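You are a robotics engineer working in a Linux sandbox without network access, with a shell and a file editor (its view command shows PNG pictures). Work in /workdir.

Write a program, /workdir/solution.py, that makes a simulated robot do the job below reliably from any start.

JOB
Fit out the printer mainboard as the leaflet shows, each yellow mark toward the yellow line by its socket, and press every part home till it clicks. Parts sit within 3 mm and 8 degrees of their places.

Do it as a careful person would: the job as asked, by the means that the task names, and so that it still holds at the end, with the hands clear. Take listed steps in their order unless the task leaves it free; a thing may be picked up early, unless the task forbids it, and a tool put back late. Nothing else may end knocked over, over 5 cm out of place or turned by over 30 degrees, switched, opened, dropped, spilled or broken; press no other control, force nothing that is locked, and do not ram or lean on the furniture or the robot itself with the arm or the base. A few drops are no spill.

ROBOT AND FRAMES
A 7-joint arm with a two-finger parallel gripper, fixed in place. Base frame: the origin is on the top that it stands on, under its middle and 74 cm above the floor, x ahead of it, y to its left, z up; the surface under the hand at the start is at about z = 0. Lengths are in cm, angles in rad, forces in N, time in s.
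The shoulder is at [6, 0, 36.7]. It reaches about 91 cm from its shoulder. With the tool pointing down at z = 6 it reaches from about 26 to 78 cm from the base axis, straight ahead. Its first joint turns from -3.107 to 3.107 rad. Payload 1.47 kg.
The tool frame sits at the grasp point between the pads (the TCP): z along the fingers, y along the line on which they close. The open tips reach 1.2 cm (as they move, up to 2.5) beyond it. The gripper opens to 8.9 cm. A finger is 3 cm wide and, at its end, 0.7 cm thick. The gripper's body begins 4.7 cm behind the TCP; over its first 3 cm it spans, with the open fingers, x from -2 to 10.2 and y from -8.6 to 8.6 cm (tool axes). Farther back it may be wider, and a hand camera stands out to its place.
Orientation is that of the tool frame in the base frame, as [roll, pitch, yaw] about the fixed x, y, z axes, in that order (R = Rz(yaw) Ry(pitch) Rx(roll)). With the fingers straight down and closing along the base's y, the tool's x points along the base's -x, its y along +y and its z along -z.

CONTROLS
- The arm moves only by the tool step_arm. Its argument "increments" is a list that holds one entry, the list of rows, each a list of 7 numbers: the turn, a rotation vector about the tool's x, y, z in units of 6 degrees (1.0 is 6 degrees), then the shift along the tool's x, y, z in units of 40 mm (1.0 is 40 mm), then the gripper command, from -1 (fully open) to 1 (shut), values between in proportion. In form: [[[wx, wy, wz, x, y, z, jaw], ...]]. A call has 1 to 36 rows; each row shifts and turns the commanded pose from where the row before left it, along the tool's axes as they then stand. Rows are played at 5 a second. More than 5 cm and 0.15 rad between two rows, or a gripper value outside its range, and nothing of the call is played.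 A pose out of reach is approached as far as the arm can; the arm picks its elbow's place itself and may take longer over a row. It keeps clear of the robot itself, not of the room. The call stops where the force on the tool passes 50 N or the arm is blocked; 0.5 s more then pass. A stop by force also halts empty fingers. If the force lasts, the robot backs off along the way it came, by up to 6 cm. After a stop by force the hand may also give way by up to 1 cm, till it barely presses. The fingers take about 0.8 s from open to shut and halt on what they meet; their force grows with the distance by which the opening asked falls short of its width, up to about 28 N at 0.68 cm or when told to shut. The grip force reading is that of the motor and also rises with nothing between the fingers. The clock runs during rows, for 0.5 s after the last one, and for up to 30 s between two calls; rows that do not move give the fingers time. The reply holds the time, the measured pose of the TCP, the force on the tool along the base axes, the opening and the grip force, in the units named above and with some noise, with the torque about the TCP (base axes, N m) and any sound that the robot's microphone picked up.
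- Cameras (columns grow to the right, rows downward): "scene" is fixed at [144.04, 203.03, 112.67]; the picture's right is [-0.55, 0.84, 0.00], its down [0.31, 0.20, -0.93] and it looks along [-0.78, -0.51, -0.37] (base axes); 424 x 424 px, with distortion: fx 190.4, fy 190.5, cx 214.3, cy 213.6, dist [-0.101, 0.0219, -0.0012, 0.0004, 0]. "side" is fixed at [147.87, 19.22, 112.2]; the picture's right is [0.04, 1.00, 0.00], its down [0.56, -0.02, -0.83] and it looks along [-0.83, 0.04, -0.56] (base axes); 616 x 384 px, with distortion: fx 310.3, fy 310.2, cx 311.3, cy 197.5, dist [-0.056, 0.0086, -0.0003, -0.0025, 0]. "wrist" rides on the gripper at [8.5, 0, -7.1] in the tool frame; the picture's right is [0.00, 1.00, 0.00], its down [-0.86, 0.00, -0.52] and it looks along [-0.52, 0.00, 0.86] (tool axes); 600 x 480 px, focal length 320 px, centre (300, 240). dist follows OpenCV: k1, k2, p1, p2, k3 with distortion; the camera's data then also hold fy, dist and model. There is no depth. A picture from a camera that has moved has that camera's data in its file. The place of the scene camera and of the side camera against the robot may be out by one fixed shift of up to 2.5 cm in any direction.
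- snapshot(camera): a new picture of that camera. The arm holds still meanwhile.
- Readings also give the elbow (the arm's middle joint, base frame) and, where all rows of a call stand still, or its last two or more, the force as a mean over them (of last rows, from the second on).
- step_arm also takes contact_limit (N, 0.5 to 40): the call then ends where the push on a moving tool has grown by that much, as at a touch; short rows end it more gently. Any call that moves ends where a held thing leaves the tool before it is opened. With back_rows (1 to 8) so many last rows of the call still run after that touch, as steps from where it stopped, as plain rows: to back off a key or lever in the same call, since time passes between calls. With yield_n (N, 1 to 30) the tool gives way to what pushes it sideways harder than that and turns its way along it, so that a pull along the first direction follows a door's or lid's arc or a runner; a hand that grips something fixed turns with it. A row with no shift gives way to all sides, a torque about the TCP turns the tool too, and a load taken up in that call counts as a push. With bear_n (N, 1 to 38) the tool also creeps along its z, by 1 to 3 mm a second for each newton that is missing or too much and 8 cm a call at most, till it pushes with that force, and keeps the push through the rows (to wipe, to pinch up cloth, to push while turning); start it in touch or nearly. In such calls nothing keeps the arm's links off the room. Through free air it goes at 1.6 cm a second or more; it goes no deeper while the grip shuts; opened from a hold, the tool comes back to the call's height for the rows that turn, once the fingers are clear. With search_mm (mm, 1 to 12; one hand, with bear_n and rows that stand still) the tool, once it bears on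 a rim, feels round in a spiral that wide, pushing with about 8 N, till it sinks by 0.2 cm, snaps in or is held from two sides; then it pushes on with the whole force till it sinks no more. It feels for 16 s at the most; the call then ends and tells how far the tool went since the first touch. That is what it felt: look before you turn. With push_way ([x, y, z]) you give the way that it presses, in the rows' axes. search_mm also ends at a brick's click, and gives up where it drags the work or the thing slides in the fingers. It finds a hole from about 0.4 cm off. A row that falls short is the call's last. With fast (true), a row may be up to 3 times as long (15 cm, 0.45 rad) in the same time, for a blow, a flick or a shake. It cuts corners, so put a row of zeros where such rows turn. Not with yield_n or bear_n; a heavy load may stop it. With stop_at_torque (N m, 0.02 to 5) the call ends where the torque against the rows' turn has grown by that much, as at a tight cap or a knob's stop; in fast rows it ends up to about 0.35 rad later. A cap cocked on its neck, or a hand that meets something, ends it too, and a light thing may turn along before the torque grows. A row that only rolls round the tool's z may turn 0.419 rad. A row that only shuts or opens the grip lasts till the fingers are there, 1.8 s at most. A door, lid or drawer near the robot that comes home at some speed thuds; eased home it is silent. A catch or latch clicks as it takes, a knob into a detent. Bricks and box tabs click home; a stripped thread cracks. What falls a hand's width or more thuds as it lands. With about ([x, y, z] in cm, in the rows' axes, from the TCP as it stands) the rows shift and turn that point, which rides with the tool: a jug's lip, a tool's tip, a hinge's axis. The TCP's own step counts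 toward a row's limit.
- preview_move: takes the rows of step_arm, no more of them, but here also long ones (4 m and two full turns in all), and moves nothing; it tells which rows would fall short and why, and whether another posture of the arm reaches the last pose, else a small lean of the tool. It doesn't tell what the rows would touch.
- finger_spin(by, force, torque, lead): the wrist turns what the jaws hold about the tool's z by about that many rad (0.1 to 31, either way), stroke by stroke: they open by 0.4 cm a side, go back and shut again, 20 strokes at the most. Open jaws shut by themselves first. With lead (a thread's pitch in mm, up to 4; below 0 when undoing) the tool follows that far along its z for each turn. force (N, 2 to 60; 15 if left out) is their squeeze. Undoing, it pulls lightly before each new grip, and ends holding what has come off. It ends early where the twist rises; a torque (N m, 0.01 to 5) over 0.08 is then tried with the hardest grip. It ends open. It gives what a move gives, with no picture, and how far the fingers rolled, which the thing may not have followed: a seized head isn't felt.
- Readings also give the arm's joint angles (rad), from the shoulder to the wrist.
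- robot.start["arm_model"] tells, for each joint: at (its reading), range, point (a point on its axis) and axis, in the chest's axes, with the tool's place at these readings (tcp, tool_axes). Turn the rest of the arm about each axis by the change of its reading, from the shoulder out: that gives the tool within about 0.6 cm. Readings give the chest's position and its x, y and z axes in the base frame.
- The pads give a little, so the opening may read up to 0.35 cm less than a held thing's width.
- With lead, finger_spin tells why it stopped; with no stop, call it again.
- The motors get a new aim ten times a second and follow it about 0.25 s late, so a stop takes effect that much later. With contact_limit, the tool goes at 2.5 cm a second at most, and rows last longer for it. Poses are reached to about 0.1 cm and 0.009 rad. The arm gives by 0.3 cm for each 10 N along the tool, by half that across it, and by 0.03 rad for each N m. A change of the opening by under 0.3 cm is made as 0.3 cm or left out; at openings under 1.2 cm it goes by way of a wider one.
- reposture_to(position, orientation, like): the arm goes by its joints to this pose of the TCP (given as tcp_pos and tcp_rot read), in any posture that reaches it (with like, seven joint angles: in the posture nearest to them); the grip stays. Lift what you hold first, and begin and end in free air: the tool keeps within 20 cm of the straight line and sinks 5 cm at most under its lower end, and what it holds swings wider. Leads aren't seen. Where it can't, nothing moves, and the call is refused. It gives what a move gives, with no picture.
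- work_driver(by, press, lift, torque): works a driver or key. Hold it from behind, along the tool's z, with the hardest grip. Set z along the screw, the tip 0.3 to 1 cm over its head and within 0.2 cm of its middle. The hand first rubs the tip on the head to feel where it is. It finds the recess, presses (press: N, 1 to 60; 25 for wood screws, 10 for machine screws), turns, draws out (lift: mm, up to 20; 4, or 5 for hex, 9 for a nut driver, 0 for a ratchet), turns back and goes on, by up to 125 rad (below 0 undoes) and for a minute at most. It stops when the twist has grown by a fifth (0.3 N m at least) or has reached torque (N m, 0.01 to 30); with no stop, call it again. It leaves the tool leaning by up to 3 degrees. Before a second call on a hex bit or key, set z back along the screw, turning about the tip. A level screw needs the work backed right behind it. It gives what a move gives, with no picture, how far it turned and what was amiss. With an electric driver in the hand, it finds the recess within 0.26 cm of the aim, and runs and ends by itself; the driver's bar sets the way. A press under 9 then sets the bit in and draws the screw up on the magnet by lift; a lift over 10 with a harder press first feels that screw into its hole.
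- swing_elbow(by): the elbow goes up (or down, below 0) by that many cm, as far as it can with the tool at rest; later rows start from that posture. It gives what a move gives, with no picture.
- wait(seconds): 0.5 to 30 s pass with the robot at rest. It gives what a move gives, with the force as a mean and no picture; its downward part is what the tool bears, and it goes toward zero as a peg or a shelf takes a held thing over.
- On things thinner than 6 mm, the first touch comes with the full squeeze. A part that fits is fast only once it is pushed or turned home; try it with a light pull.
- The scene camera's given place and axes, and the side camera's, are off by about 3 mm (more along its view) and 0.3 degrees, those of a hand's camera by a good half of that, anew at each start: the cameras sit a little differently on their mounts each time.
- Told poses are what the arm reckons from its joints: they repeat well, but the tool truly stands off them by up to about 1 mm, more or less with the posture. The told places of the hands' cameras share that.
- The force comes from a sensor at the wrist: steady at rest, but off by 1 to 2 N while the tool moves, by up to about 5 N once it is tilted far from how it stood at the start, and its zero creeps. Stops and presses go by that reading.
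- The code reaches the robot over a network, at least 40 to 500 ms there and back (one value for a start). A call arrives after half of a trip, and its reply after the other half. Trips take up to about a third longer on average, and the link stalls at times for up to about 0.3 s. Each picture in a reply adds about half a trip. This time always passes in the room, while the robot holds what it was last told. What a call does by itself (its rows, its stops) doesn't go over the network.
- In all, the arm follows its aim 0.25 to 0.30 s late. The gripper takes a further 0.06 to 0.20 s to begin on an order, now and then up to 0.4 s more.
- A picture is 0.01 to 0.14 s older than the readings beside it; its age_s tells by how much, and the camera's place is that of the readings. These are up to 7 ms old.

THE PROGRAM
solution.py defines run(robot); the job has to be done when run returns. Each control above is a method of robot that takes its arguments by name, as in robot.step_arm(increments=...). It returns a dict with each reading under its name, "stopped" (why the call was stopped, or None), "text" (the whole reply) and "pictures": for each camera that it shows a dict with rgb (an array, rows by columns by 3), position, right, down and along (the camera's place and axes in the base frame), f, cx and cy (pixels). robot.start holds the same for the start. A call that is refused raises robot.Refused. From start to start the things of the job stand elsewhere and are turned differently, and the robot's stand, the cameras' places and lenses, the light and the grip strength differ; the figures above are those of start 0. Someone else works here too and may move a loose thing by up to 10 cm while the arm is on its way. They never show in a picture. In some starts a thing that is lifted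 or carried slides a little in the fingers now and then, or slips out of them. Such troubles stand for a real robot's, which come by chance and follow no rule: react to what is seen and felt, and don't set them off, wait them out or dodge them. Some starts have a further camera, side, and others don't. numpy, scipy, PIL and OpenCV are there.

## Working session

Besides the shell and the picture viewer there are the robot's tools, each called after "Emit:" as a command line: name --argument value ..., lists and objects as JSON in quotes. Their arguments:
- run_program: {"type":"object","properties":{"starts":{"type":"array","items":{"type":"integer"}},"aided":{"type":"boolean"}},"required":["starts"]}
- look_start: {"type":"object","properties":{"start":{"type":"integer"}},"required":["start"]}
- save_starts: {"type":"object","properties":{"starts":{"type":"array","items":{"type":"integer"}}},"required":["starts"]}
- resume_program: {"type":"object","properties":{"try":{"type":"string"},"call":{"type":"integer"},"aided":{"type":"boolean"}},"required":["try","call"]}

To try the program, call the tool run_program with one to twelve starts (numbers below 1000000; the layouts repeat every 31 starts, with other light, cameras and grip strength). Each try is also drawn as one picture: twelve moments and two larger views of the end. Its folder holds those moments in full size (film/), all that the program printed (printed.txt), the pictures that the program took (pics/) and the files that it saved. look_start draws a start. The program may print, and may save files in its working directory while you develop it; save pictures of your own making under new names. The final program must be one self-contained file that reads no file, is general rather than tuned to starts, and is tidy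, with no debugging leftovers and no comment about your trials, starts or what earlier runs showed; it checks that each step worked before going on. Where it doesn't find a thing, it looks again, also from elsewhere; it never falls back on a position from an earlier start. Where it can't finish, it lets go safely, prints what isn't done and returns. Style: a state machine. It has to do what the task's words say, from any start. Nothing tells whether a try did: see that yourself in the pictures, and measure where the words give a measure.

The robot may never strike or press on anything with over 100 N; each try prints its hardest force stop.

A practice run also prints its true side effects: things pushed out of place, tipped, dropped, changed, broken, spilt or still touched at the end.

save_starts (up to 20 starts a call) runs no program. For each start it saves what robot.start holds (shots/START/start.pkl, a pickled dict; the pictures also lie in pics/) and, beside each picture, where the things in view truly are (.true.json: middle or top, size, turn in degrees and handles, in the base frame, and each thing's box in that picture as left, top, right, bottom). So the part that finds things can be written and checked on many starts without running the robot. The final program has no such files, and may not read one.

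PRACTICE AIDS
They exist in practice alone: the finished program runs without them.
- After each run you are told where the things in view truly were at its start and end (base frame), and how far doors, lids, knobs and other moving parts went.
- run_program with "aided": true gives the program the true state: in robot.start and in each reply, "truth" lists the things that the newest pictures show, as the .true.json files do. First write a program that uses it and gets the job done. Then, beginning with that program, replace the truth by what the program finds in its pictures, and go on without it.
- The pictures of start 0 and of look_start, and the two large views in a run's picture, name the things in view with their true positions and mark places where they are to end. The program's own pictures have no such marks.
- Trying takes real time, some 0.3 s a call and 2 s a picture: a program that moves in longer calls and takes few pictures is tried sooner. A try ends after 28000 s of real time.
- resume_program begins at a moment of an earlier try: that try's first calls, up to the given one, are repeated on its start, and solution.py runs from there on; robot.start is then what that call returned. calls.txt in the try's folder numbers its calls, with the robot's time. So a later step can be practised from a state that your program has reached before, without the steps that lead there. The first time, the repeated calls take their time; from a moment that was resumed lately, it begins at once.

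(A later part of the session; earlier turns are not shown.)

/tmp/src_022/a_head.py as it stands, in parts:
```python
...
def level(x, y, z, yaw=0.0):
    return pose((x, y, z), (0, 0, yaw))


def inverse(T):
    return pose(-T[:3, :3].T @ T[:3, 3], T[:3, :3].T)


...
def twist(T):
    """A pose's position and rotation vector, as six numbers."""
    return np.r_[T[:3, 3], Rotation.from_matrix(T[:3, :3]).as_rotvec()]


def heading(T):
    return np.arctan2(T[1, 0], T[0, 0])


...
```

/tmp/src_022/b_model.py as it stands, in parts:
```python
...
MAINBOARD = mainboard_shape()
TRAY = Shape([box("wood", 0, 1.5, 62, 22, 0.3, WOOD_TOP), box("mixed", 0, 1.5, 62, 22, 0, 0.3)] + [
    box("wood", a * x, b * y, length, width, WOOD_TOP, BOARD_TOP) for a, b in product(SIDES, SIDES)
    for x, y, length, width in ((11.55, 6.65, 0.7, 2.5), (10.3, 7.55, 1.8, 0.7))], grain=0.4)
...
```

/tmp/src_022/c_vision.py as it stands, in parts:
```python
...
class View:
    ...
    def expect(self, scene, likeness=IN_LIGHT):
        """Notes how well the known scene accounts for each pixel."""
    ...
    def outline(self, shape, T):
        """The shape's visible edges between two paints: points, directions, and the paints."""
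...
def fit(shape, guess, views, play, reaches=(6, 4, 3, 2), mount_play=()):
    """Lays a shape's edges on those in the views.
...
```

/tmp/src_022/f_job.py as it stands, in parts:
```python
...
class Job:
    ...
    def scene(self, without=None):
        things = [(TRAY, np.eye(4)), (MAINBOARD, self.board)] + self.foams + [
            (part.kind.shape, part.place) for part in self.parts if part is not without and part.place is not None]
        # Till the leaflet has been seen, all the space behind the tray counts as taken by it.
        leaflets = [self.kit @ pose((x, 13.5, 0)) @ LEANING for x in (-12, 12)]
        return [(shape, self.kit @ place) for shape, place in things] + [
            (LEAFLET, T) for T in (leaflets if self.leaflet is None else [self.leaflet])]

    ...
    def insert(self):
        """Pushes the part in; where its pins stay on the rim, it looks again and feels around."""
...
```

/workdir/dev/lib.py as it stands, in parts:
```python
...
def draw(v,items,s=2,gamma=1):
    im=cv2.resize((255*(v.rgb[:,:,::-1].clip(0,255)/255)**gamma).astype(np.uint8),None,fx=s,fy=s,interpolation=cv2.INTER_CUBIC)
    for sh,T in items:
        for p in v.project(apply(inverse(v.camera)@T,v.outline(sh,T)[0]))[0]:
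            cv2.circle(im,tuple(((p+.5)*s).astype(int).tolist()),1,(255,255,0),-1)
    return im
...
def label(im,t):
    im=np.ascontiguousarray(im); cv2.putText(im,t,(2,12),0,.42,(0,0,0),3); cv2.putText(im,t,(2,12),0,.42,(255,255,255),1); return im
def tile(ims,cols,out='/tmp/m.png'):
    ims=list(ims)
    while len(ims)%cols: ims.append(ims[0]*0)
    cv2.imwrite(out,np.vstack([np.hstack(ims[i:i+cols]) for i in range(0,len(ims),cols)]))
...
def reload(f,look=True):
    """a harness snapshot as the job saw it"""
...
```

```bash
cd /workdir && cat src/c_vision.py
```

```text
# ---------------------------------------------------------------- seeing

def likeness_table(shade):
    """How like each paint (0 to 1) every colour of a 64 x 64 x 64 cube is, if shade may dim it."""
    rgb = (grid(*[np.arange(64)] * 3) + 0.5) * 5 / 255
    hue, saturation, value = cv2.cvtColor(rgb[None].astype(np.float32), cv2.COLOR_RGB2HSV)[0].T
    table = []
    for own, play, pale, rich, dark, light in PAINTS.values():
        misfit = (((hue - own + 180) % 360 - 180) / (play + 0.5 / (saturation * value + 0.01))) ** 4
        misfit *= play < 180
        misfit += ((saturation - saturation.clip(pale, rich)) / (0.05 + 0.012 / value)) ** 2
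        misfit += (np.log(value / value.clip(shade * dark, light)) / 0.15) ** 2
        table.append(np.exp(-misfit / 2))
    return np.array(table, np.float32)


IN_LIGHT, IN_SHADE = likeness_table(1), likeness_table(0.4)


def sample(image, pixels):
    x, y = np.moveaxis(pixels.astype(np.float32), -1, 0)
    return cv2.remap(image, x, y, cv2.INTER_LINEAR, borderMode=cv2.BORDER_REPLICATE)


def softened(image):
    return cv2.blur(cv2.blur(image.astype(np.float32), (81, 81)), (81, 81))


def colour_code(rgb):
    return np.minimum(rgb // 5, 63).astype(np.int32) @ np.array([4096, 64, 1], np.int32)


def camera_pose(picture):
    axes = np.column_stack([picture[name] for name in ("right", "down", "along")])
    return pose(picture["position"], Rotation.from_matrix(axes).as_matrix())


class View:
    """A picture from the wrist camera. A scene is a list of shapes with their poses."""

    def __init__(self, picture, tool, mount, opening):
        self.rgb = cv2.GaussianBlur(np.asarray(picture["rgb"], np.float32), (0, 0), 0.7)
        self.tool, self.camera, self.hand = tool, tool @ mount, (hand_shape(opening), tool)
        self.focal, self.overexposed = picture["f"], self.rgb[..., 0] > 245
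        self.centre = np.array([picture["cx"], picture["cy"]]) - 0.5
        self.size = np.array(self.rgb.shape[1::-1])

    def project(self, points):
        """Pixels and depths of points given in the camera's frame."""
        depth = np.maximum(points[..., 2], 0.1)
        return points[..., :2] / depth[..., None] * self.focal + self.centre, depth

    def rays(self, pixels):
        """In the camera's frame, each with a depth of one."""
        return np.insert((pixels - self.centre) / self.focal, 2, 1, axis=-1)

    def render(self, scene):
        """The depth and the paint that the scene, on its table, gives each pixel."""
        rays = self.rays(np.dstack(np.meshgrid(*map(np.arange, self.size)))).astype(np.float32)
        depth = self.camera[2, 3] / np.maximum(rays @ -self.camera[2, :3], 0.01)
        paint = np.full(depth.shape, PAINT["table"])
        for shape, T in scene:
            seen = inverse(self.camera) @ T
            eye = inverse(seen)[:3, 3]
            pixels = self.project(apply(seen, shape.corners))[0].clip(-1, self.size).astype(int)
            for k, (low, high) in enumerate(zip(pixels.min(1).clip(0), pixels.max(1) + 1)):
                window = np.s_[low[1]:high[1], low[0]:high[0]]
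                met = shape.meet(k, eye, np.moveaxis(rays[window] @ seen[:3, :3], -1, 0) + 1e-12)
                paint[window][met < depth[window]] = shape.paint[k]
                depth[window] = np.minimum(depth[window], met)
        return depth, paint

    def greying(self):
        """The gains for red, green and blue that make the table top a middle grey."""
        rgb = self.rgb[::4, ::4].reshape(-1, 3)
        gains = np.ones(3)
        for most in (0.3, 0.15, 0.1):
            grey = (np.ptp(rgb * gains, axis=1) < most * rgb.max(1)) & (rgb.min(1) > 70) & (rgb.max(1) < 252)
            if grey.any():
                gains = TABLE_RGB / np.median(rgb[grey], 0)
        return gains

    def balance(self, scene):
        """Takes exposure and soft shadows out, going by the wood and the board."""
        paint = self.render(scene + [self.hand])[1]
        red, green, blue = np.moveaxis(self.rgb, 2, 0)
        red[:] = np.maximum(red, 1.1 * green * (self.overexposed & (blue < 0.88 * green)))
        wood, board = ((red > 1.2 * blue + 10) & (paint == PAINT[name]) for name in ("wood", "board"))
        due, seen = WOOD_RED * wood + BOARD_RED * board, red * (wood | board)
        overall = (due.mean() + 0.5) / (seen.mean() + 0.5)
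        due, seen = softened(due) + 10, softened(overall * seen) + 10
        self.rgb *= overall * (due / seen).clip(0.75, 1.4)[..., None]

    def expect(self, scene, likeness=IN_LIGHT):
        """Notes how well the known scene accounts for each pixel."""
        self.scene, self.likeness = scene + [self.hand], likeness
        self.depth, paint = self.render(self.scene)
        self.code = colour_code(self.rgb)
        self.known = likeness[paint, self.code]
        # The table does not account for what is much brighter than the table around it.
        table, bright = paint == PAINT["table"], self.rgb.max(2)
        around = (softened(bright * self.known * table) + 2) / (softened(self.known * table) + 0.01)
        self.known *= np.exp(-(table * (bright / around - 1.15).clip(0) / 0.12) ** 2)

    def spots(self, paints, height, least, most, others=()):
        """The middles of unexplained patches of the named paints, with areas between least and most.

        A patch may have the other paints in it too. It is taken to lie that high over what is behind it.
        """
        paints = [PAINT[name] for name in paints.split()]
        own, mixed = (self.likeness[ks].max(0)[self.code] - self.known > 0.4 for ks in (paints, [*paints, *others]))
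        patches = cv2.morphologyEx(mixed.astype(np.uint8), cv2.MORPH_OPEN, np.ones((3, 3)))
        patches = cv2.morphologyEx(patches, cv2.MORPH_CLOSE, np.ones((5, 5)))
        labels, stats, middles = cv2.connectedComponentsWithStats(patches)[1:]
        owned, spots = np.bincount(labels.ravel(), own.ravel()), []
        for count, painted, (x, y) in zip(stats[1:, cv2.CC_STAT_AREA], owned[1:], middles[1:]):
            ray = self.camera[:3, :3] @ self.rays(np.array([x, y]))
            depth = self.depth[int(y), int(x)] + height / min(ray[2], -0.01)
            area = count * (depth / self.focal) ** 2
            if least < area < most and depth < 120 and painted > 0.1 * count:
                spots.append((area, self.camera[:3, 3] + depth * ray))
        return spots

    def evidence(self, shape, turns, places):
        """For many poses of a shape, the areas that it newly explains, that match, and that show."""
        points, paints, shown = shape.probes
        R, eye = self.camera[:3, :3], self.camera[:3, 3]
        bearing = np.einsum("ni,nij->nj", eye - places, turns)
        seen = (R.T @ turns).astype(np.float32) @ points.T + ((places - eye) @ R).astype(np.float32)[..., None]
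        depth = np.maximum(seen[:, 2], 0.1)
        x, y = ((seen[:, i] / depth * self.focal + float(self.centre[i] + 0.5)).astype(np.int32) for i in (0, 1))
        inside = (x >= 0) & (x < self.size[0]) & (y >= 0) & (y < self.size[1])
        pixel = (y * self.size[0] + x) * inside
        area = shown[(bearing @ Shape.BEARINGS.T).argmax(1)] * (inside & (depth < self.depth.take(pixel) + 0.25))
        like = self.likeness.take(paints * self.likeness.shape[1] + self.code.take(pixel))
        return (area * (like - self.known.take(pixel))).sum(1), (area * like).sum(1), area.sum(1)

    def mismatch(self, shape, T):
        """How much the picture differs from a shape's tints, when each face may be lit in its own way."""
        points, normals, paints, areas = shape.surface
        eye = (inverse(T) @ self.camera)[:3, 3]
        pixels, depth = self.project(apply(inverse(self.camera) @ T, points))
        unhidden = (shape.cast(eye, points - eye)[0] > 0.9999) & (depth < sample(self.depth, pixels[None])[0] + 0.25)
        seen, due = sample(self.rgb, pixels[None])[0], np.array([TINTS[paint] for paint in paints])
        total = 0.0
        for shown in areas * unhidden * (normals * unit(eye)).clip(0).T:
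            light = shown @ (seen * due).sum(1) / (shown @ (due * due).sum(1) + 1e-6)
            total += shown @ np.linalg.norm(seen - light * due, axis=1) / (light + 0.3)
        return total

    def outline(self, shape, T):
        """The shape's visible edges between two paints: points, directions, and the paints."""
        seen = inverse(self.camera) @ T
        points, tangents = shape.edges(inverse(seen)[:3, 3])
        at, own = self.project(apply(seen, points))
        inside = ((at > 4) & (at < self.size - 5)).all(1)
        points, tangents, at, own = points[inside], tangents[inside], at[inside], own[inside]
        across = unit(self.project(apply(seen, points + 0.01 * tangents))[0] - at)[:, ::-1] * SIDES
        rays = self.rays(np.vstack([at + step * across for step in (-0.1, 0.1, -1.8, 1.8)]))
        depth, paint = np.full(len(rays), np.inf), np.full(len(rays), PAINT["table"])
        for other, place in self.scene + [(shape, T)]:
            camera = inverse(place) @ self.camera
            local, towards = rays @ camera[:3, :3].T, other.centre - camera[:3, 3]
            near = np.flatnonzero(towards @ towards - (unit(local) @ towards) ** 2 < other.radius ** 2)
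            met, painted = other.cast(camera[:3, 3], local[near])
            first = met < depth[near]
            depth[near[first]], paint[near[first]] = met[first], painted[first]
        depth, paint = depth.reshape(4, -1), paint.reshape(4, -1)
        keep = (np.abs(depth[:2].min(0) - own) < 0.06) & (paint[0] != paint[1])
        keep &= ((paint[:2] == paint[2:]) & (paint[:2] != PAINT["mixed"])).all(0)
        return points[keep], tangents[keep], paint[:2, keep]

    def trace(self, outline, T, reach):
        """Seeks each point of an outline within reach pixels: where it is, its normal, its weight."""
        points, tangents, paint = outline
        seen = inverse(self.camera) @ T
        at = self.project(apply(seen, points))[0]
        along = unit(self.project(apply(seen, points + 0.01 * tangents))[0] - at)
        across = along[:, ::-1] * SIDES
        steps = np.arange(-reach - 2, reach + 2.1, 0.5)
        line = at[:, None] + steps[:, None] * across[:, None]
        colour = sum(sample(self.rgb, line + step * along[:, None]) for step in (-1, 0, 1)) / 3
        before, after = self.likeness[paint[..., None], colour_code(colour)]
        slope = np.linalg.norm(colour[:, 4:-2] - colour[:, 2:-4], axis=2)
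        left, peak, right = slope[:, :-2], slope[:, 1:-1], slope[:, 2:]
        suits = (0.2 + before[:, :-8]) * (0.2 + after[:, 8:]) * peak / (peak + 15)
        suits *= (peak >= left) & (peak > right) & (peak > 5)
        best = np.arange(len(at)), (suits * np.exp(-(steps[4:-4] / reach) ** 2)).argmax(1)
        bend = np.maximum(2 * peak[best] - left[best] - right[best], 1e-3)
        shift = steps[4:-4][best[1]] + (0.25 * (right[best] - left[best]) / bend).clip(-0.5, 0.5)
        return at + shift[:, None] * across, across, suits[best]


def solve(misses, weights, start, play, reach):
    """The values near start, and within about play of zero, at which the edges' misses are least."""
    now = misses(start)
    slopes = np.column_stack([(misses(start + 1e-5 * e) - now) / 1e-5 for e in np.eye(len(start))])
    step = np.zeros(len(start))
    for _ in range(6):
        trust = weights / (1 + ((now + slopes @ step) / max(0.5, reach / 5)) ** 2) / max(2, reach / 2) ** 2
        step = -np.linalg.solve(slopes.T * trust @ slopes + np.diag(play ** -2.0),
                                slopes.T @ (trust * now) + start / play ** 2)
    return start + step, now + slopes @ step


def fit(shape, guess, views, play, reaches=(6, 4, 3, 2), mount_play=()):
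    """Lays a shape's edges on those in the views.

    play is how far it may shift along and turn about its own axes. Returns its pose and the share
    of its edges that were found. With mount_play the views' cameras are corrected as well.
    """
    play = np.r_[play, mount_play]
    values, share = np.zeros(len(play)), 0.0
    cameras = {view: view.camera for view in views}

    def placed(v):
        return guess @ pose(v[:3], v[3:6])

    def camera(view, v):
        return cameras[view] @ pose(v[6:9], v[9:]) if mount_play else view.camera

    def misses(v):
        return np.concatenate([
            ((view.project(apply(inverse(camera(view, v)) @ placed(v), points))[0] - found) * across).sum(1)
            for view, points, found, across, _ in traces])

    for reach in reaches:
        outlines = [(view, view.outline(shape, placed(values))) for view in views]
        traces = [(view, outline[0], *view.trace(outline, placed(values), reach))
                  for view, outline in outlines if len(outline[0]) > 4]
        if not traces:
            return guess, 0.0
        weights = np.concatenate([trace[-1] for trace in traces])
        values, left = solve(misses, weights, values, play, reach)
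        share = np.mean((np.abs(left) < 1.2) & (weights > 0.1))
        for view in views:
            view.camera = camera(view, values)
    return placed(values), share


def search(shape, guesses, views, shift, turn, count=4, terrain=None):
    """The few poses near the guesses for which the colours speak most, the best first.

    shift and turn give the first scatter along and about the base axes; it narrows round by round.
    A pose in which the shape's body is sunk in the terrain is lifted out of it.
    """
    body = shape.middle[0] + 0.75 * shape.half[0] * grid(SIDES, SIDES, SIDES) - shape.centre
    random = np.random.default_rng(0)
    turns, places = np.array([T[:3, :3] for T in guesses]), np.array([apply(T, shape.centre) for T in guesses])
    for scale, keep in zip(0.72 ** np.arange(9), (60, 40, 30, 20, 14, 10, 8, 6, count)):
        brood = int(np.clip(1500 / len(turns), 6, 60))
        noise = scale * random.normal(size=(len(turns), brood, 6))
        noise[:, 0] = 0
        noise = noise.reshape(-1, 6)
        turns = Rotation.from_rotvec(noise[:, 3:] * turn).as_matrix() @ turns.repeat(brood, 0)
        places = places.repeat(brood, 0) + noise[:, :3] * shift
        if terrain:
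            places[:, 2] += (-0.1 - terrain.gap(places[:, None] + body @ turns.swapaxes(1, 2))).clip(0)
        gain = sum(view.evidence(shape, turns, places - turns @ shape.centre)[0] for view in views)
        best = gain.reshape(-1, brood).argmax(1) + np.arange(0, len(gain), brood)
        best = best[np.argsort(-gain[best])[:keep]]
        turns, places = turns[best], places[best]
    return [pose(place - R @ shape.centre, R) for R, place in zip(turns, places)]


@dataclass
class Sighting:
    place: np.ndarray
    edges: float            # share of the edges that were found
    colours: float          # share of the area whose colours match
    gain: float             # area that only this thing explains

    @property
    def sure(self):
        return self.edges > 0.6 and self.colours > 0.3 and self.gain > 0.2

    @property
    def merit(self):
        return self.gain * self.edges


def sight(shape, guess, views, play, reaches=(6, 4, 3, 2)):
    """Fits a shape to the views and tells how well it suits them."""
    T, edges = fit(shape, guess, views, play, reaches)
    gain, match, area = sum(np.ravel(view.evidence(shape, T[None, :3, :3], T[None, :3, 3])) for view in views)
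    return Sighting(T, edges, match / max(area, 0.3), gain)


def way_round(kind, T, views):
    """A part's pose, or that pose turned by half a turn where the part's paints speak for that."""
    if not kind.two_faced:
        return T
    return min(T, T @ level(0, 0, 0, np.pi), key=lambda way: sum(view.mismatch(kind.shape, way) for view in views))


def merged(spots, apart=1.2):
    """The spots' points, the largest first, without those that lie beside a larger one."""
    points = []
    for _, point in sorted(spots, key=lambda spot: -spot[0]):
        if all(np.linalg.norm(point - other) > apart for other in points):
            points.append(point)
    return points


def find_kit(view):
    """The likeliest pose of the kit in a view from high up, if there is one."""
    view.expect([])
    guesses = [level(x, y, 0, yaw) for x, y, _ in merged(view.spots("board", BOARD_TOP, 40, 600))[:4]
               for yaw in circle(16)]
    if not guesses:
        return None
    sightings = [sight(KIT, guess, [view], (1, 1, 0.2, 0.003, 0.003, 0.05))
                 for guess in search(KIT, guesses, [view], (2, 2, 0), (0, 0, 0.15))]
    return max(sightings, key=lambda sighting: sighting.merit)


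def find_leaflet(kit, views):
    """The pose of the leaflet behind the kit, if it is seen."""
    guesses = [kit @ pose((x, 16, 0)) @ LEANING for x in range(-18, 19, 2)]
    guess = search(PICTURES, guesses, views, (1.2, 1.2, 0), (0, 0, 0.06))[0]
    seen = sight(PICTURES, guess, views, (0.3, 0.1, 0.2, 0.001, 0.01, 0.005))
    return seen.place if seen.colours > 0.6 and seen.gain > 60 else None


def find_packed(kind, views):
    """The poses of the parts of one kind that stand in their foam pads."""
    packed = Shape(kind.shape.blocks + foam_shape(kind).blocks)
    spots = merged([spot for view in views for spot in view.spots(kind.paints, 1.8, 0.2, 22)])
    sightings, places = [], []
    for x, y, _ in spots[:12]:
        guesses = [level(x, y, FOAM_TOP, yaw) for yaw in circle(12)]
        sightings += [sight(packed, guess, views, (0.3, 0.3, 0.03, 0.003, 0.003, 0.1), (4, 2))
                      for guess in search(packed, guesses, views, (0.5, 0.5, 0), (0, 0, 0.2), count=2)]
    for sighting in sorted(sightings, key=lambda sighting: -sighting.merit):
        if sighting.sure and all(distance(sighting.place, place) > 2 for place in places):
            places.append(sighting.place)
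    return places[:len(kind.sockets)]


FACES = [pose(turn=np.radians((x, y, 0))) for x, y in ((0, 0), (180, 0), (0, 90), (0, -90), (90, 0), (-90, 0))]


def settled(shape, T):
    """The pose turned about the shape's centre till its steepest axis is upright, and that axis."""
    k = np.abs(T[2, :3]).argmax()
    turn = Rotation.align_vectors(UP * np.sign(T[2, k]), T[:3, k])[0].as_matrix()
    return pose(apply(T, shape.centre), turn @ T[:3, :3]) @ pose(-shape.centre), k


def find_loose(shape, point, views, terrain, likely=()):
    """The likeliest pose of a shape that rests near a point, any way up; level poses are favoured."""
    turns = [level(0, 0, 0, yaw) @ face for yaw in circle(18) for face in FACES]
    turns += [pose(turn=R) for R in Rotation.random(140, random_state=0).as_matrix()]
    for shift, turn in ((0.5, 0.15), (0.2, 0.25)):
        guesses = [pose(point) @ T @ pose(-shape.centre) for T in turns]
        found = search(shape, guesses, views, shift, turn, 4, terrain)
        point = apply(found[0], shape.centre)
    # A blocky part looks much the same when it is turned over about its body.
    body = shape.middle[0]
    for face in FACES:
        flips = [found[0] @ pose(body) @ face @ level(0, 0, 0, yaw) @ pose(-body) for yaw in circle(4)]
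        found += search(shape, flips, views, 0.15, 0.05, count=1)
    found += [T for T in likely if np.linalg.norm(apply(T, shape.centre) - point) < 0.8]

    def weighed(seen):
        """A pose in which the part hovers, or is sunk anywhere but in a likely place, counts less."""
        gap = terrain.gap(apply(seen.place, shape.surface[0][::2] * 0.85 + shape.centre * 0.15))
        if len(views) > 1 and not -0.15 < gap < 0.45 and all(distance(seen.place, T) > 0.7 for T in likely):
            seen.gain *= min(0.8, 0.9 + gap / 2) if gap > -0.8 else 0
        return seen

    free = [weighed(sight(shape, guess, views, (0.3, 0.3, 0.3, 0.2, 0.2, 0.2))) for guess in found]
    flat = [weighed(sight(shape, T, views, np.r_[0.2, 0.2, 0.2, 0.002 + 0.1 * np.eye(3)[k]], (4, 3, 2)))
            for T, k in (settled(shape, seen.place) for seen in free if abs(seen.place[2, :3]).max() > 0.9)]
    free, flat = (max(sightings, key=lambda seen: seen.merit) for sightings in (free, flat or free))
    return flat if flat.merit > 0.92 * free.merit else free
```

```bash
cd /workdir && cat > /tmp/v169.py <<'E'
import sys; sys.path.insert(0,'/workdir/dev')
from lib import *
ims=[]
for n in (31,35,157,164,172,179,198,215):
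    f=glob.glob(f'runs/022_start169/s{n:03}_*.pkl')[0]
    v=reload(f)
    c=len(v.outline(MAINBOARD,v.board)[0])
    print(n,c,getattr(v,'edges',None),twist(v.d['board']))
    ims.append(label(draw(v,[(MAINBOARD,v.board),(TRAY,v.kit)],s=1),f'{n} c{c} e{getattr(v,"edges",0):.2f}'))
tile(ims,3)
E
OMP_NUM_THREADS=1 python3 /tmp/v169.py
```

```text
31 588 0.8078231292517006 [ 0.014 -0.081 -0.001  0.     0.     0.001]
35 627 0.8213716108452951 [ 0.053 -0.044  0.006  0.     0.    -0.003]
157 401 0.5942408376963351 [-1.112  0.025  0.082 -0.    -0.    -0.004]
164 259 0.38996138996138996 [ 0.025  0.052  0.056  0.     0.    -0.007]
172 264 0.32575757575757575 [ 0.218 -0.066  0.015  0.     0.    -0.004]
179 256 0.37890625 [-0.134 -0.047  0.022  0.     0.    -0.004]
198 395 0.36503856041131105 [-0.205  0.142  0.022  0.     0.    -0.01 ]
215 269 0.3888888888888889 [-0.093 -0.105  0.005  0.    -0.     0.003]
```

View /tmp/m.png

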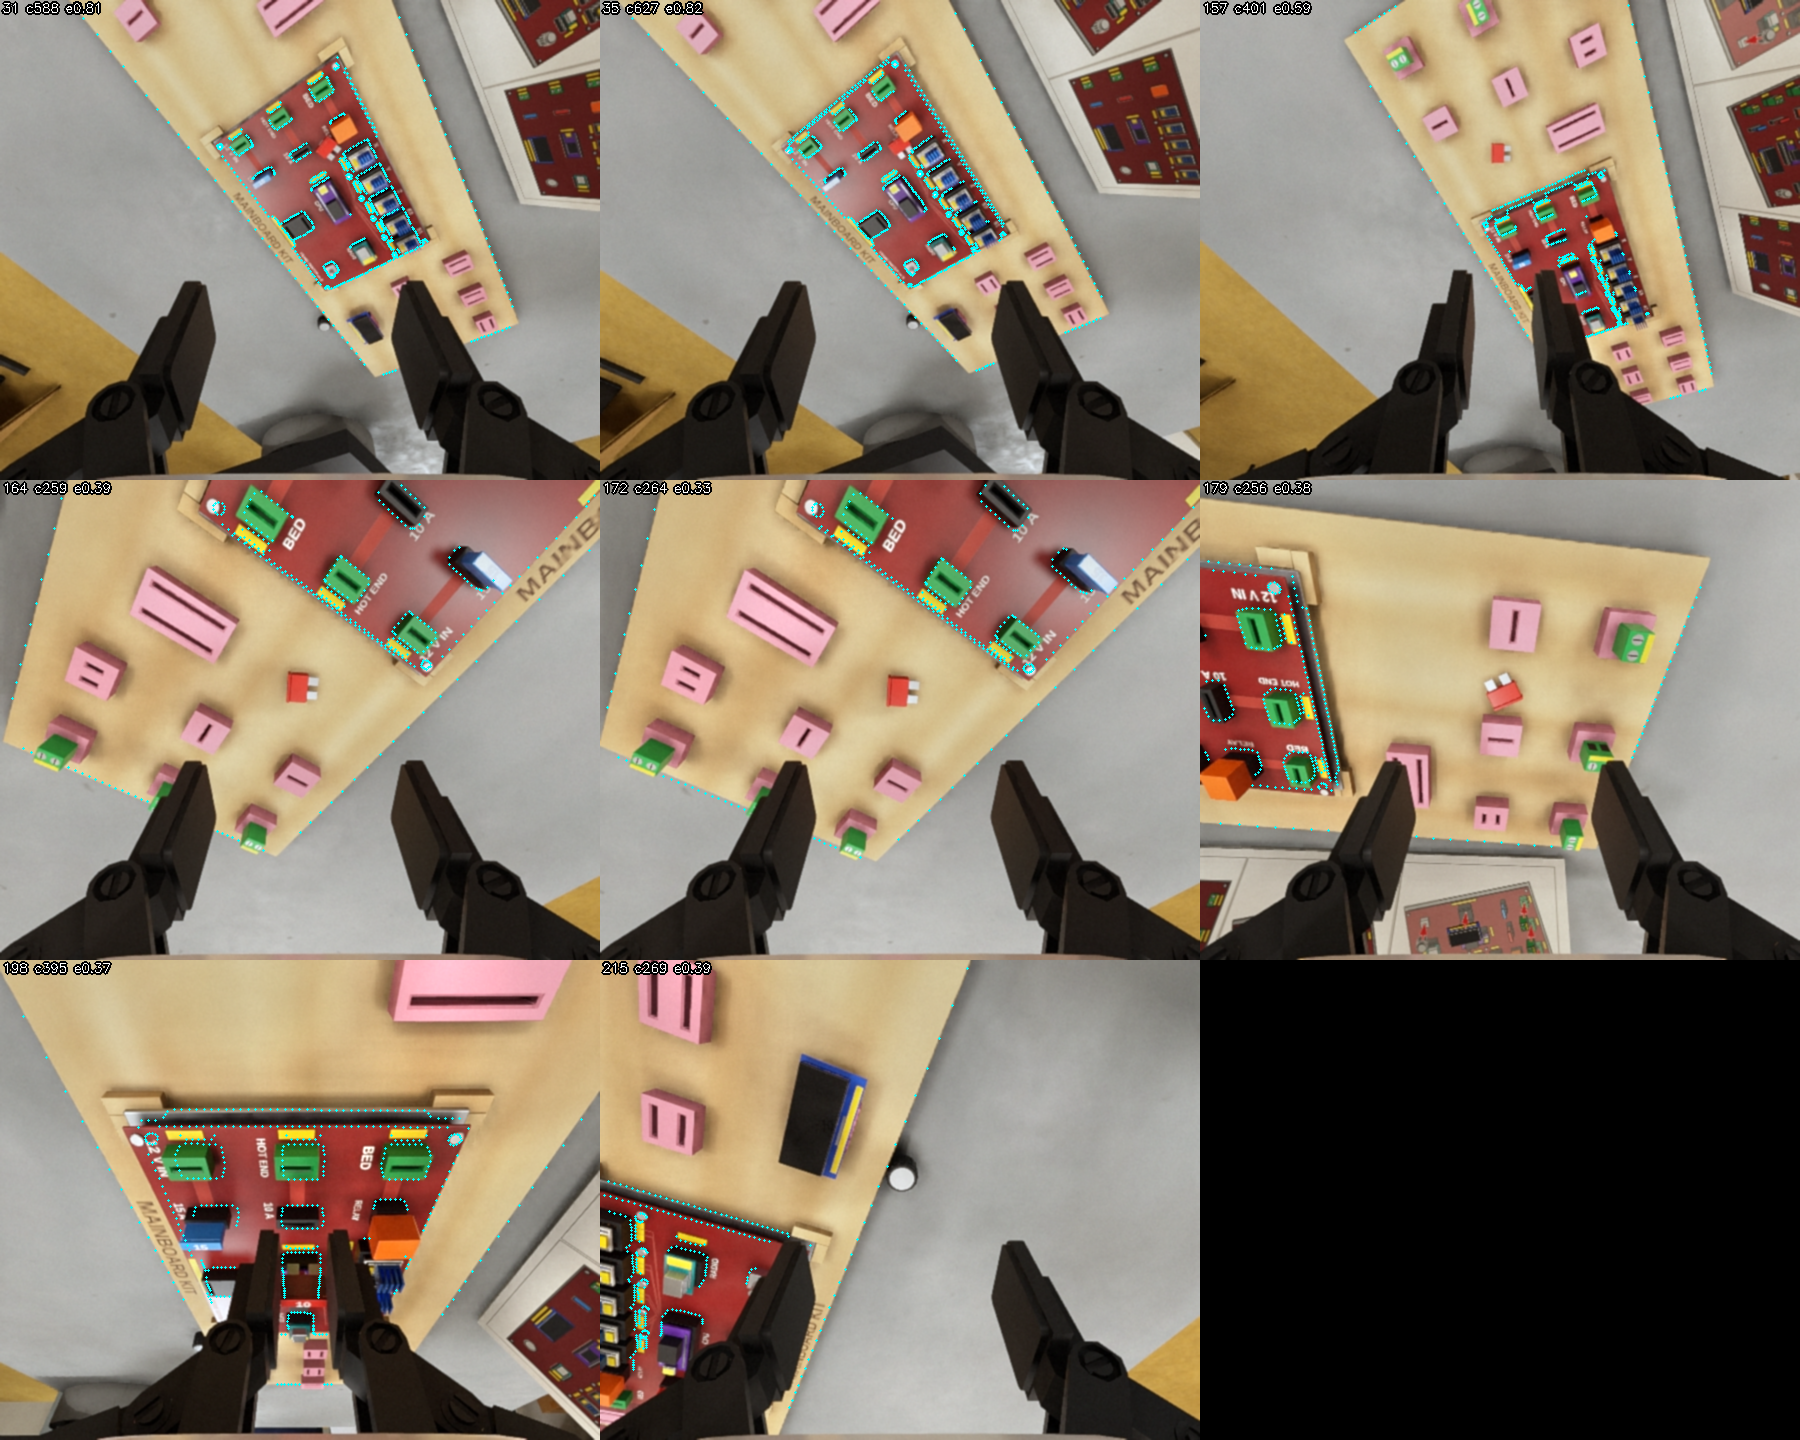

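```bash
cd /workdir && cat > /tmp/v169.py <<'E'
import sys; sys.path.insert(0,'/workdir/dev')
from lib import *
ims=[]
K=None
for n in (30,31,34,35,38,39,42,112,124,156,157,161,166,198,199,207,208,212,213,214,217,221,222,224,231,232):
    f=glob.glob(f'runs/022_start169/s{n:03}_*.pkl')[0]
    v=reload(f)
    if K is None: K=v.kit
    v.expect([t for t in v.scene[:-1] if t[0] is not MAINBOARD])
    M,e=fit(MAINBOARD,v.board,[v],(.5,.5,.5,.05,.05,.05),(14,10,8,6,4,3,2))
    print(n,os.path.basename(f),'%.2f %.2f'%(getattr(v,'edges',0),e),twist(inverse(K)@M)*[1,1,1,57,57,57], twist(inverse(K)@v.kit)[[0,1,5]])
E
OMP_NUM_THREADS=1 python3 /tmp/v169.py; grep -n -A14 "#331 \|#305 " runs/022_start169/log.txt | cut -c1-200; sed -n '/^BOARD_TOP/,/^LEAFLET/p' src/b_model.py | head -80
```

```text
30 s030_approach.pkl 0.83 0.81 [ 0.09  -0.024 -0.057 -0.043  0.213  0.07 ] [0. 0. 0.]
31 s031_locate.pkl 0.81 0.82 [ 0.068 -0.02   0.019 -0.018  0.317 -0.144] [ 0.059  0.07  -0.   ]
34 s034_locate.pkl 0.92 0.90 [ 0.062 -0.006  0.009  0.417  0.118 -0.116] [ 0.005  0.016 -0.   ]
35 s035_locate.pkl 0.82 0.87 [-0.245  0.007  0.288  0.015  1.701 -0.274] [0.012 0.023 0.001]
38 s038_locate.pkl 0.50 0.91 [-0.305  0.041  0.318  0.112  1.78  -0.17 ] [-0.064  0.011 -0.   ]
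39 s039_locate.pkl 0.81 0.88 [-0.539 -0.091  0.304 -0.081  1.758 -0.259] [-0.064 -0.022  0.002]
42 s042_locate.pkl 0.52 0.91 [-0.543 -0.052  0.332  0.398  1.703 -0.189] [-0.085 -0.064  0.001]
112 s112_locate.pkl 0.82 0.87 [-0.788 -0.105  0.306 -0.073  1.765 -0.104] [ 0.015 -0.113  0.   ]
124 s124_locate.pkl 0.82 0.88 [-0.994 -0.161  0.325 -0.259  1.842 -0.038] [-0.028 -0.09  -0.   ]
156 s156_locate.pkl 0.51 0.89 [-1.039 -0.122  0.348 -0.06   1.815  0.054] [ 0.043 -0.106 -0.001]
157 s157_locate.pkl 0.59 0.77 [-0.379 -0.128  0.208  0.168  1.735  0.002] [ 0.043 -0.129  0.001]
161 s161_locate.pkl 0.76 0.79 [-0.346 -0.149  0.238 -0.037  1.563  0.054] [ 0.002 -0.045  0.002]
166 s166_locate.pkl 0.75 0.81 [-0.333 -0.175  0.199 -0.177  1.538 -0.138] [-0.278 -0.135 -0.001]
198 s198_align.pkl 0.37 0.85 [-0.414 -0.108  0.284 -0.206  1.626 -0.006] [ 0.066 -0.085 -0.   ]
199 s199_locate.pkl 0.75 0.80 [-0.401 -0.168  0.201 -0.218  1.514 -0.098] [ 0.066 -0.085 -0.   ]
207 s207_align.pkl 0.00 0.00 [-0.057  0.045  0.035  0.001  0.015 -0.101] [ 0.058 -0.065  0.001]
208 s208_locate.pkl 0.76 0.79 [-0.188 -0.114  0.171 -0.144  1.258 -0.093] [ 0.    -0.041 -0.   ]
212 s212_approach.pkl 0.62 0.74 [-0.262 -0.166  0.164 -0.201  1.422  0.077] [ 0.032 -0.038  0.   ]
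213 s213_align.pkl 0.52 0.88 [-0.403 -0.112  0.31   0.153  1.657 -0.044] [0.037 0.019 0.001]
214 s214_locate.pkl 0.96 0.97 [-0.142 -0.178  0.019  0.034  0.066  0.172] [0.037 0.019 0.001]
217 s217_locate.pkl 0.96 0.94 [-0.184 -0.171  0.069 -0.501 -0.082  0.092] [-0.054 -0.15  -0.001]
221 s221_approach.pkl 0.66 0.68 [-0.276 -0.184  0.073 -0.286  0.825  0.074] [-0.108 -0.067 -0.001]
222 s222_align.pkl 0.64 0.83 [-0.217 -0.152  0.336  0.119  1.618  0.018] [-0.124 -0.037 -0.   ]
224 s224_align.pkl 0.76 0.76 [ 0.022 -0.044  0.031 -0.215 -0.196 -0.133] [-0.092 -0.09  -0.001]
231 s231_review.pkl 0.88 0.87 [ 0.008 -0.056  0.028  0.225 -0.04  -0.162] [ 0.082 -0.098 -0.002]
232 s232_review.pkl 0.88 0.88 [-0.043 -0.062 -0.003  0.061  0.179 -0.129] [ 0.038 -0.047  0.002]
491:   #305 step t438 [-5.40 0.96 5.23] F [-0.7, -0.1, 0.5] o 1.51 j -0.6 0.7 0.0 1.9 -0.0 0.5 1.5  
492-> lift (9, 'red fuse') cpu87
493-   #306 step t439 [-5.28 0.94 5.66] F [-0.6, -1.4, -6.0] o 1.51 j -0.6 0.7 0.0 1.9 -0.0 0.5 1.5  
494-   #307 wait t440 [-5.42 0.96 5.82] F [-0.3, -1.5, -5.9] o 1.51 j -0.6 0.7 0.0 1.9 -0.0 0.5 1.5  
495-   #308 step t441 [-5.54 1.01 5.70] F [-1.9, -0.9, 0.3] o 1.51 j -0.6 0.7 0.0 1.9 -0.0 0.5 1.5  
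496-   #309 step t442 [-5.56 1.01 5.60] F [0.2, 0.0, 0.6] o 3.4 j -0.6 0.7 0.0 1.9 -0.0 0.5 1.5  
497-> locate (9, 'red fuse') cpu87
498-   #310 step t443 [-5.56 0.97 12.92] F [0.1, 0.0, 0.4] o 7.0 j -0.6 0.5 0.0 1.9 0.0 0.7 1.5  
499-   #311 repo t446 [-4.15 2.49 26.52] F [0.1, 0.0, 0.4] o 7.0 j -0.6 0.3 0.0 1.8 -0.0 1.0 0.0  
500-   #312 wait t447 [-4.16 2.49 26.48] F [0.1, 0.0, 0.4] o 7.0 j -0.6 0.3 0.0 1.8 -0.0 1.0 0.0  
501-   #313 snap 35
502-   kit d [-0.05 -0.00 -0.11] b [-0.18 -0.02 0.02 0.02]
503-  loose n1 e0.98 c0.92 g1.8 [-4.47 2.66 2.91] z [-1.00 -0.03 -0.07] x [-0.07 -0.02 1.00]
504-   #314 repo t451 [-4.68 2.61 13.01] F [0.2, -0.1, 0.5] o 7.0 j -0.6 0.5 -0.0 1.9 0.0 0.7 2.1  
505-   #315 step t452 [-4.70 2.60 12.92] F [0.1, -0.1, 0.5] o 7.0 j -0.6 0.5 -0.0 1.9 0.0 0.7 2.1  
--
529:   #331 step t491 [-5.54 1.01 5.55] F [-2.1, 0.4, 1.0] o 1.51 j -0.6 0.7 0.0 1.9 -0.0 0.5 -1.6  
530-> lift (9, 'red fuse') cpu108
531-   #332 step t492 [-5.71 0.59 5.91] F [0.1, -2.8, -6.3] o 1.56 j -0.6 0.7 0.0 1.9 -0.0 0.5 -1.6  
532-   #333 wait t493 [-5.71 0.59 5.94] F [0.6, -3.0, -6.3] o 1.56 j -0.6 0.7 0.0 1.9 -0.0 0.5 -1.6  
533-   #334 step t494 [-5.66 0.93 5.64] F [-0.3, -2.0, -6.2] o 1.56 j -0.6 0.7 0.0 1.9 -0.0 0.5 -1.6  
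534-   #335 step t496 [-5.73 0.96 5.60] F [0.2, -0.2, 0.5] o 2.99 j -0.6 0.7 0.0 1.9 -0.0 0.5 -1.6  
535-> locate (9, 'red fuse') cpu108
536-   #336 step t498 [-5.74 0.93 13.31] F [0.3, -0.3, 0.7] o 7.0 j -0.6 0.5 0.0 1.9 -0.0 0.7 -1.6  
537-   #337 repo t500 [-4.09 2.82 26.96] F [0.1, -0.3, 0.6] o 7.0 j -0.6 0.3 -0.0 1.8 0.0 1.0 -0.0  
538-   #338 wait t501 [-4.10 2.82 26.93] F [0.1, -0.2, 0.6] o 7.0 j -0.6 0.3 -0.0 1.8 0.0 1.0 -0.0  
539-   #339 snap 39
540-   kit d [0.01 -0.05 -0.08] b [-0.07 -0.18 -0.06 0.22]
541-  loose n1 e0.91 c0.93 g1.8 [-4.70 2.65 2.65] z [-1.00 -0.07 -0.00] x [-0.00 0.00 1.00]
542-   #340 repo t506 [-4.71 2.90 12.98] F [0.1, 0.0, 0.6] o 7.0 j -0.6 0.5 0.0 1.9 -0.0 0.7 -2.1  
543-   #341 step t506 [-4.67 2.84 12.64] F [0.2, 0.1, 0.7] o 7.0 j -0.6 0.5 0.0 1.9 -0.0 0.7 -2.1  
```

View /workdir/runs/022_start169/film.png

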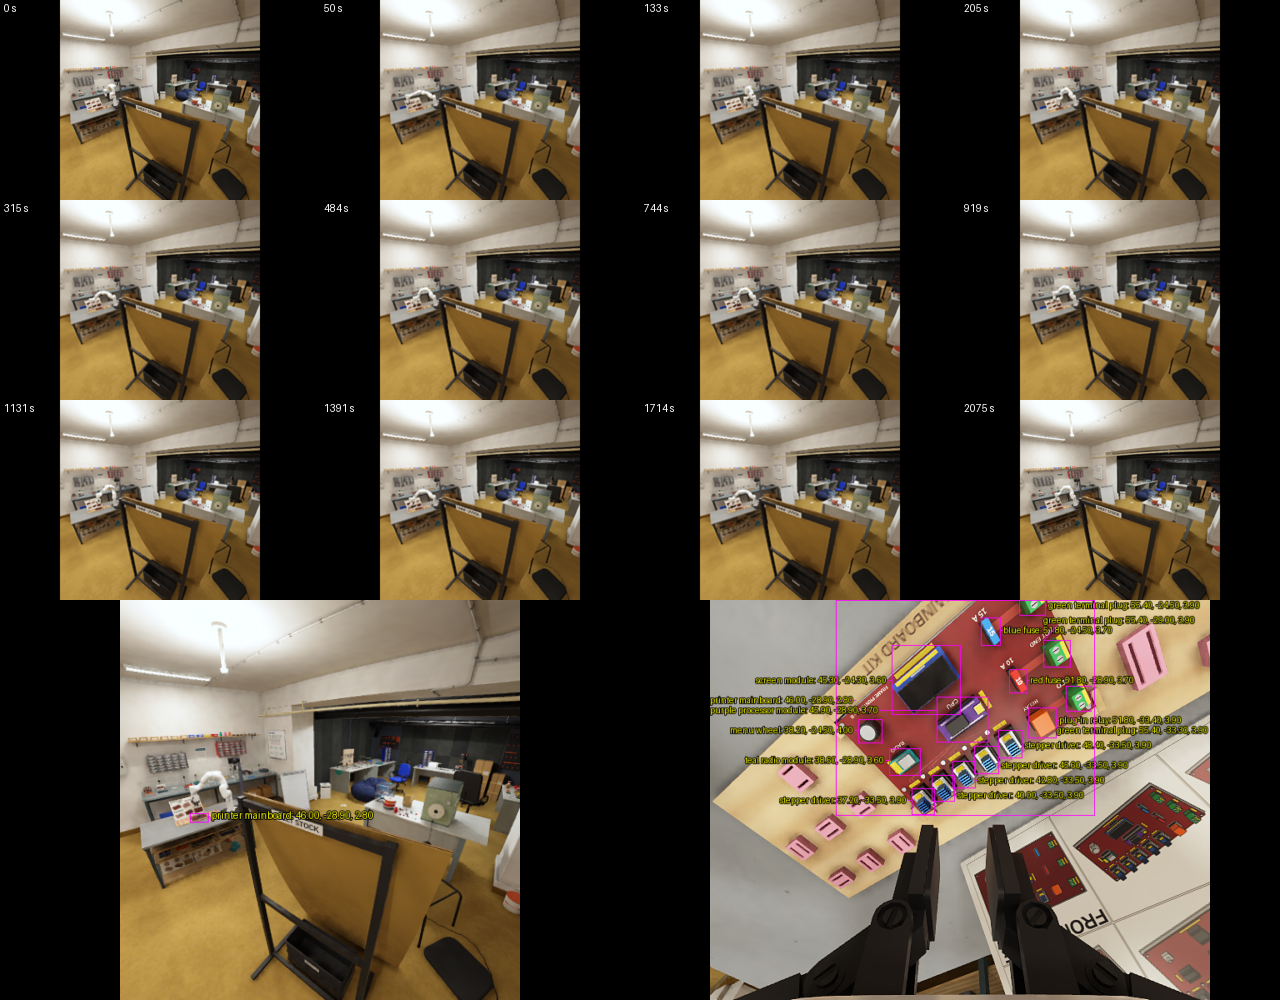

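```bash
cd /workdir && diff -r src /tmp/src_022 && cat > dev/perch.py <<'E'
import sys; sys.path.insert(0,'/workdir/dev')
from lib import *
k,n=int(sys.argv[1]),int(sys.argv[2])
fs=[f for f in sorted(glob.glob('runs/02[12]_*/s*.pkl')) if not any(s in f for s in('seek','calib'))]
rng=np.random.default_rng(0)
fs=[f for f in fs if 'align' in f or rng.random()<.3]
for f in fs[k::n]:
    v=reload(f); G=v.d['kit']@v.d['board']; G=level(*G[:2,3],0,heading(G))
    v.expect([t for t in v.scene[:-1] if t[0] is not MAINBOARD])
    c=len(v.outline(MAINBOARD,G)[0])
    if c<=150: continue
    M,e=fit(MAINBOARD,G,[v],(.4,.4,.3,.03,.03,.01),(14,10,6,4,2)) if v.edges<.8 else (v.board,v.edges)
    print(f[5:],c,'%.2f %.2f %.2f'%(v.edges,e,e-v.edges),twist(inverse(v.board)@M)*[1,1,1,57,57,57],flush=True)
E
(OMP_NUM_THREADS=1 timeout 560 python3 dev/perch.py 0 2 > /tmp/p0.txt 2>&1 &  sleep 5; OMP_NUM_THREADS=1 timeout 555 python3 dev/perch.py 1 2 > /tmp/p1.txt 2>&1; wait); cat /tmp/p0.txt /tmp/p1.txt | wc -l; tail -n1 /tmp/p0.txt /tmp/p1.txt; cat /tmp/p0.txt /tmp/p1.txt | grep -v start169 | sort -k5,5gr | head -14; echo;  cat /tmp/p0.txt /tmp/p1.txt | grep -v start169 | sort -k3,3g | head -8; echo; cat /tmp/p0.txt /tmp/p1.txt | grep start169 | sort | awk 'NR%3==0 || /align/'
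```

```text
560
==> /tmp/p0.txt <==
022_start174/s046_approach.pkl 170 0.70 0.72 0.02 [-0.098 -0.036  0.05   0.155  0.305  0.03 ]

==> /tmp/p1.txt <==
022_start174/s047_align.pkl 412 0.73 0.77 0.04 [-0.008 -0.024  0.046  0.143 -0.219 -0.004]
021_start152/s036_align.pkl 399 0.55 0.76 0.21 [0.081 0.007 0.009 0.366 0.293 0.035]
021_start137/s040_align.pkl 385 0.56 0.75 0.19 [0.038 0.001 0.015 0.282 0.141 0.012]
022_start172/s036_align.pkl 411 0.59 0.75 0.16 [ 0.118  0.01   0.029  0.242  0.136 -0.07 ]
021_start153/s020_approach.pkl 297 0.76 0.87 0.11 [-0.025  0.055 -0.1    0.16  -0.212 -0.134]
022_start166/s020_approach.pkl 296 0.77 0.87 0.10 [-0.006  0.032 -0.07   0.035 -0.184 -0.092]
021_start129/s041_locate.pkl 167 0.68 0.78 0.09 [ 0.023  0.066 -0.069  0.251 -0.068  0.047]
022_start161/s020_approach.pkl 294 0.77 0.86 0.09 [-0.058  0.054 -0.111  0.016 -0.114 -0.075]
022_start173/s045_align.pkl 420 0.72 0.78 0.06 [-0.002 -0.02   0.058  0.095 -0.248 -0.029]
021_start129/s057_align.pkl 338 0.58 0.62 0.04 [-0.004 -0.028  0.051 -0.688  0.274  0.172]
022_start164/s038_align.pkl 362 0.76 0.80 0.04 [-0.001  0.008  0.014  0.201  0.074 -0.022]
022_start173/s023_align.pkl 352 0.80 0.84 0.04 [0.025 0.019 0.045 0.431 0.235 0.016]
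022_start174/s047_align.pkl 412 0.73 0.77 0.04 [-0.008 -0.024  0.046  0.143 -0.219 -0.004]
021_start129/s034_locate.pkl 345 0.74 0.77 0.03 [-0.082  0.05  -0.003  0.326  0.317  0.139]
021_start129/s045_align.pkl 367 0.79 0.82 0.03 [ 0.012 -0.003  0.028  0.167  0.05  -0.029]

021_start152/s036_align.pkl 399 0.55 0.76 0.21 [0.081 0.007 0.009 0.366 0.293 0.035]
021_start137/s040_align.pkl 385 0.56 0.75 0.19 [0.038 0.001 0.015 0.282 0.141 0.012]
021_start129/s057_align.pkl 338 0.58 0.62 0.04 [-0.004 -0.028  0.051 -0.688  0.274  0.172]
022_start172/s036_align.pkl 411 0.59 0.75 0.16 [ 0.118  0.01   0.029  0.242  0.136 -0.07 ]
021_start129/s062_align.pkl 380 0.64 0.63 -0.01 [ 0.    -0.005  0.009  0.008 -0.098 -0.019]
021_start126/s059_locate.pkl 264 0.66 0.65 -0.00 [-0.053  0.015  0.013  0.001  0.162 -0.009]
021_start129/s041_locate.pkl 167 0.68 0.78 0.09 [ 0.023  0.066 -0.069  0.251 -0.068  0.047]
021_start152/s040_align.pkl 371 0.70 0.70 0.00 [ 0.004  0.015  0.012  0.094 -0.136  0.053]

022_start169/s012_approach.pkl 312 0.90 0.90 0.00 [0. 0. 0. 0. 0. 0.]
022_start169/s013_align.pkl 590 0.91 0.91 0.00 [0. 0. 0. 0. 0. 0.]
022_start169/s015_align.pkl 578 0.89 0.89 0.00 [0. 0. 0. 0. 0. 0.]
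022_start169/s017_align.pkl 435 0.82 0.82 0.00 [0. 0. 0. 0. 0. 0.]
022_start169/s019_align.pkl 511 0.85 0.85 0.00 [0. 0. 0. 0. 0. 0.]
022_start169/s021_align.pkl 456 0.91 0.91 0.00 [0. 0. 0. 0. 0. 0.]
022_start169/s023_align.pkl 479 0.88 0.88 0.00 [0. 0. 0. 0. 0. 0.]
022_start169/s025_align.pkl 463 0.88 0.88 0.00 [0. 0. 0. 0. 0. 0.]
022_start169/s027_align.pkl 395 0.85 0.85 0.00 [0. 0. 0. 0. 0. 0.]
022_start169/s029_align.pkl 477 0.89 0.89 0.00 [0. 0. 0. 0. 0. 0.]
022_start169/s034_locate.pkl 453 0.92 0.92 0.00 [0. 0. 0. 0. 0. 0.]
022_start169/s047_locate.pkl 545 0.75 0.91 0.15 [-0.07   0.091  0.299  0.279  1.52  -0.308]
022_start169/s056_locate.pkl 432 0.50 0.86 0.35 [-0.073  0.077  0.289  0.319  1.576 -0.222]
022_start169/s069_locate.pkl 447 0.58 0.93 0.35 [-0.069  0.071  0.298  0.346  1.682 -0.123]
022_start169/s079_locate.pkl 675 0.54 0.91 0.37 [ 0.036 -0.008  0.227  0.053  1.702  0.163]
022_start169/s085_locate.pkl 429 0.54 0.90 0.35 [-0.061  0.066  0.294  0.356  1.645 -0.045]
022_start169/s094_locate.pkl 483 0.70 0.89 0.20 [-0.209  0.088  0.279  0.166  1.54  -0.146]
022_start169/s104_locate.pkl 518 0.66 0.87 0.21 [-0.054 -0.064  0.247  0.012  1.454  0.314]
022_start169/s111_locate.pkl 637 0.51 0.89 0.38 [0.04  0.005 0.222 0.172 1.756 0.129]
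022_start169/s120_locate.pkl 540 0.79 0.90 0.12 [-0.069  0.092  0.28   0.313  1.516 -0.35 ]
022_start169/s124_locate.pkl 621 0.82 0.82 0.00 [0. 0. 0. 0. 0. 0.]
022_start169/s132_locate.pkl 543 0.75 0.93 0.17 [-0.072  0.091  0.325  0.089  1.607 -0.357]
022_start169/s142_locate.pkl 479 0.66 0.93 0.27 [-0.249  0.102  0.33   0.056  1.677 -0.192]
022_start169/s167_locate.pkl 377 0.58 0.75 0.17 [-0.243 -0.128  0.283 -0.067  1.05   0.168]
022_start169/s174_locate.pkl 436 0.78 0.80 0.02 [-0.193 -0.011  0.1   -0.353  1.259  0.018]
022_start169/s192_locate.pkl 358 0.56 0.78 0.22 [-0.476 -0.128  0.275 -0.14   1.546  0.568]
022_start169/s198_align.pkl 388 0.37 0.83 0.47 [-0.476 -0.199  0.243 -0.259  1.592  0.444]
022_start169/s203_locate.pkl 427 0.72 0.80 0.08 [-0.242 -0.014  0.16  -0.342  1.446  0.133]
022_start169/s213_align.pkl 583 0.52 0.87 0.35 [-0.149  0.072  0.275  0.146  1.62  -0.095]
022_start169/s220_locate.pkl 166 0.47 0.70 0.23 [-0.112  0.093  0.167  0.681  1.161  0.059]
022_start169/s222_align.pkl 382 0.64 0.83 0.19 [-0.047 -0.027  0.292  0.083  1.585  0.057]
022_start169/s224_align.pkl 440 0.76 0.77 0.01 [ 0.007 -0.01   0.007 -0.236 -0.203 -0.061]
022_start169/s226_align.pkl 357 0.84 0.84 0.00 [0. 0. 0. 0. 0. 0.]
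022_start169/s228_align.pkl 291 0.85 0.85 0.00 [0. 0. 0. 0. 0. 0.]
022_start169/s230_align.pkl 368 0.88 0.88 0.00 [0. 0. 0. 0. 0. 0.]
022_start169/s231_review.pkl 570 0.88 0.88 0.00 [0. 0. 0. 0. 0. 0.]
```

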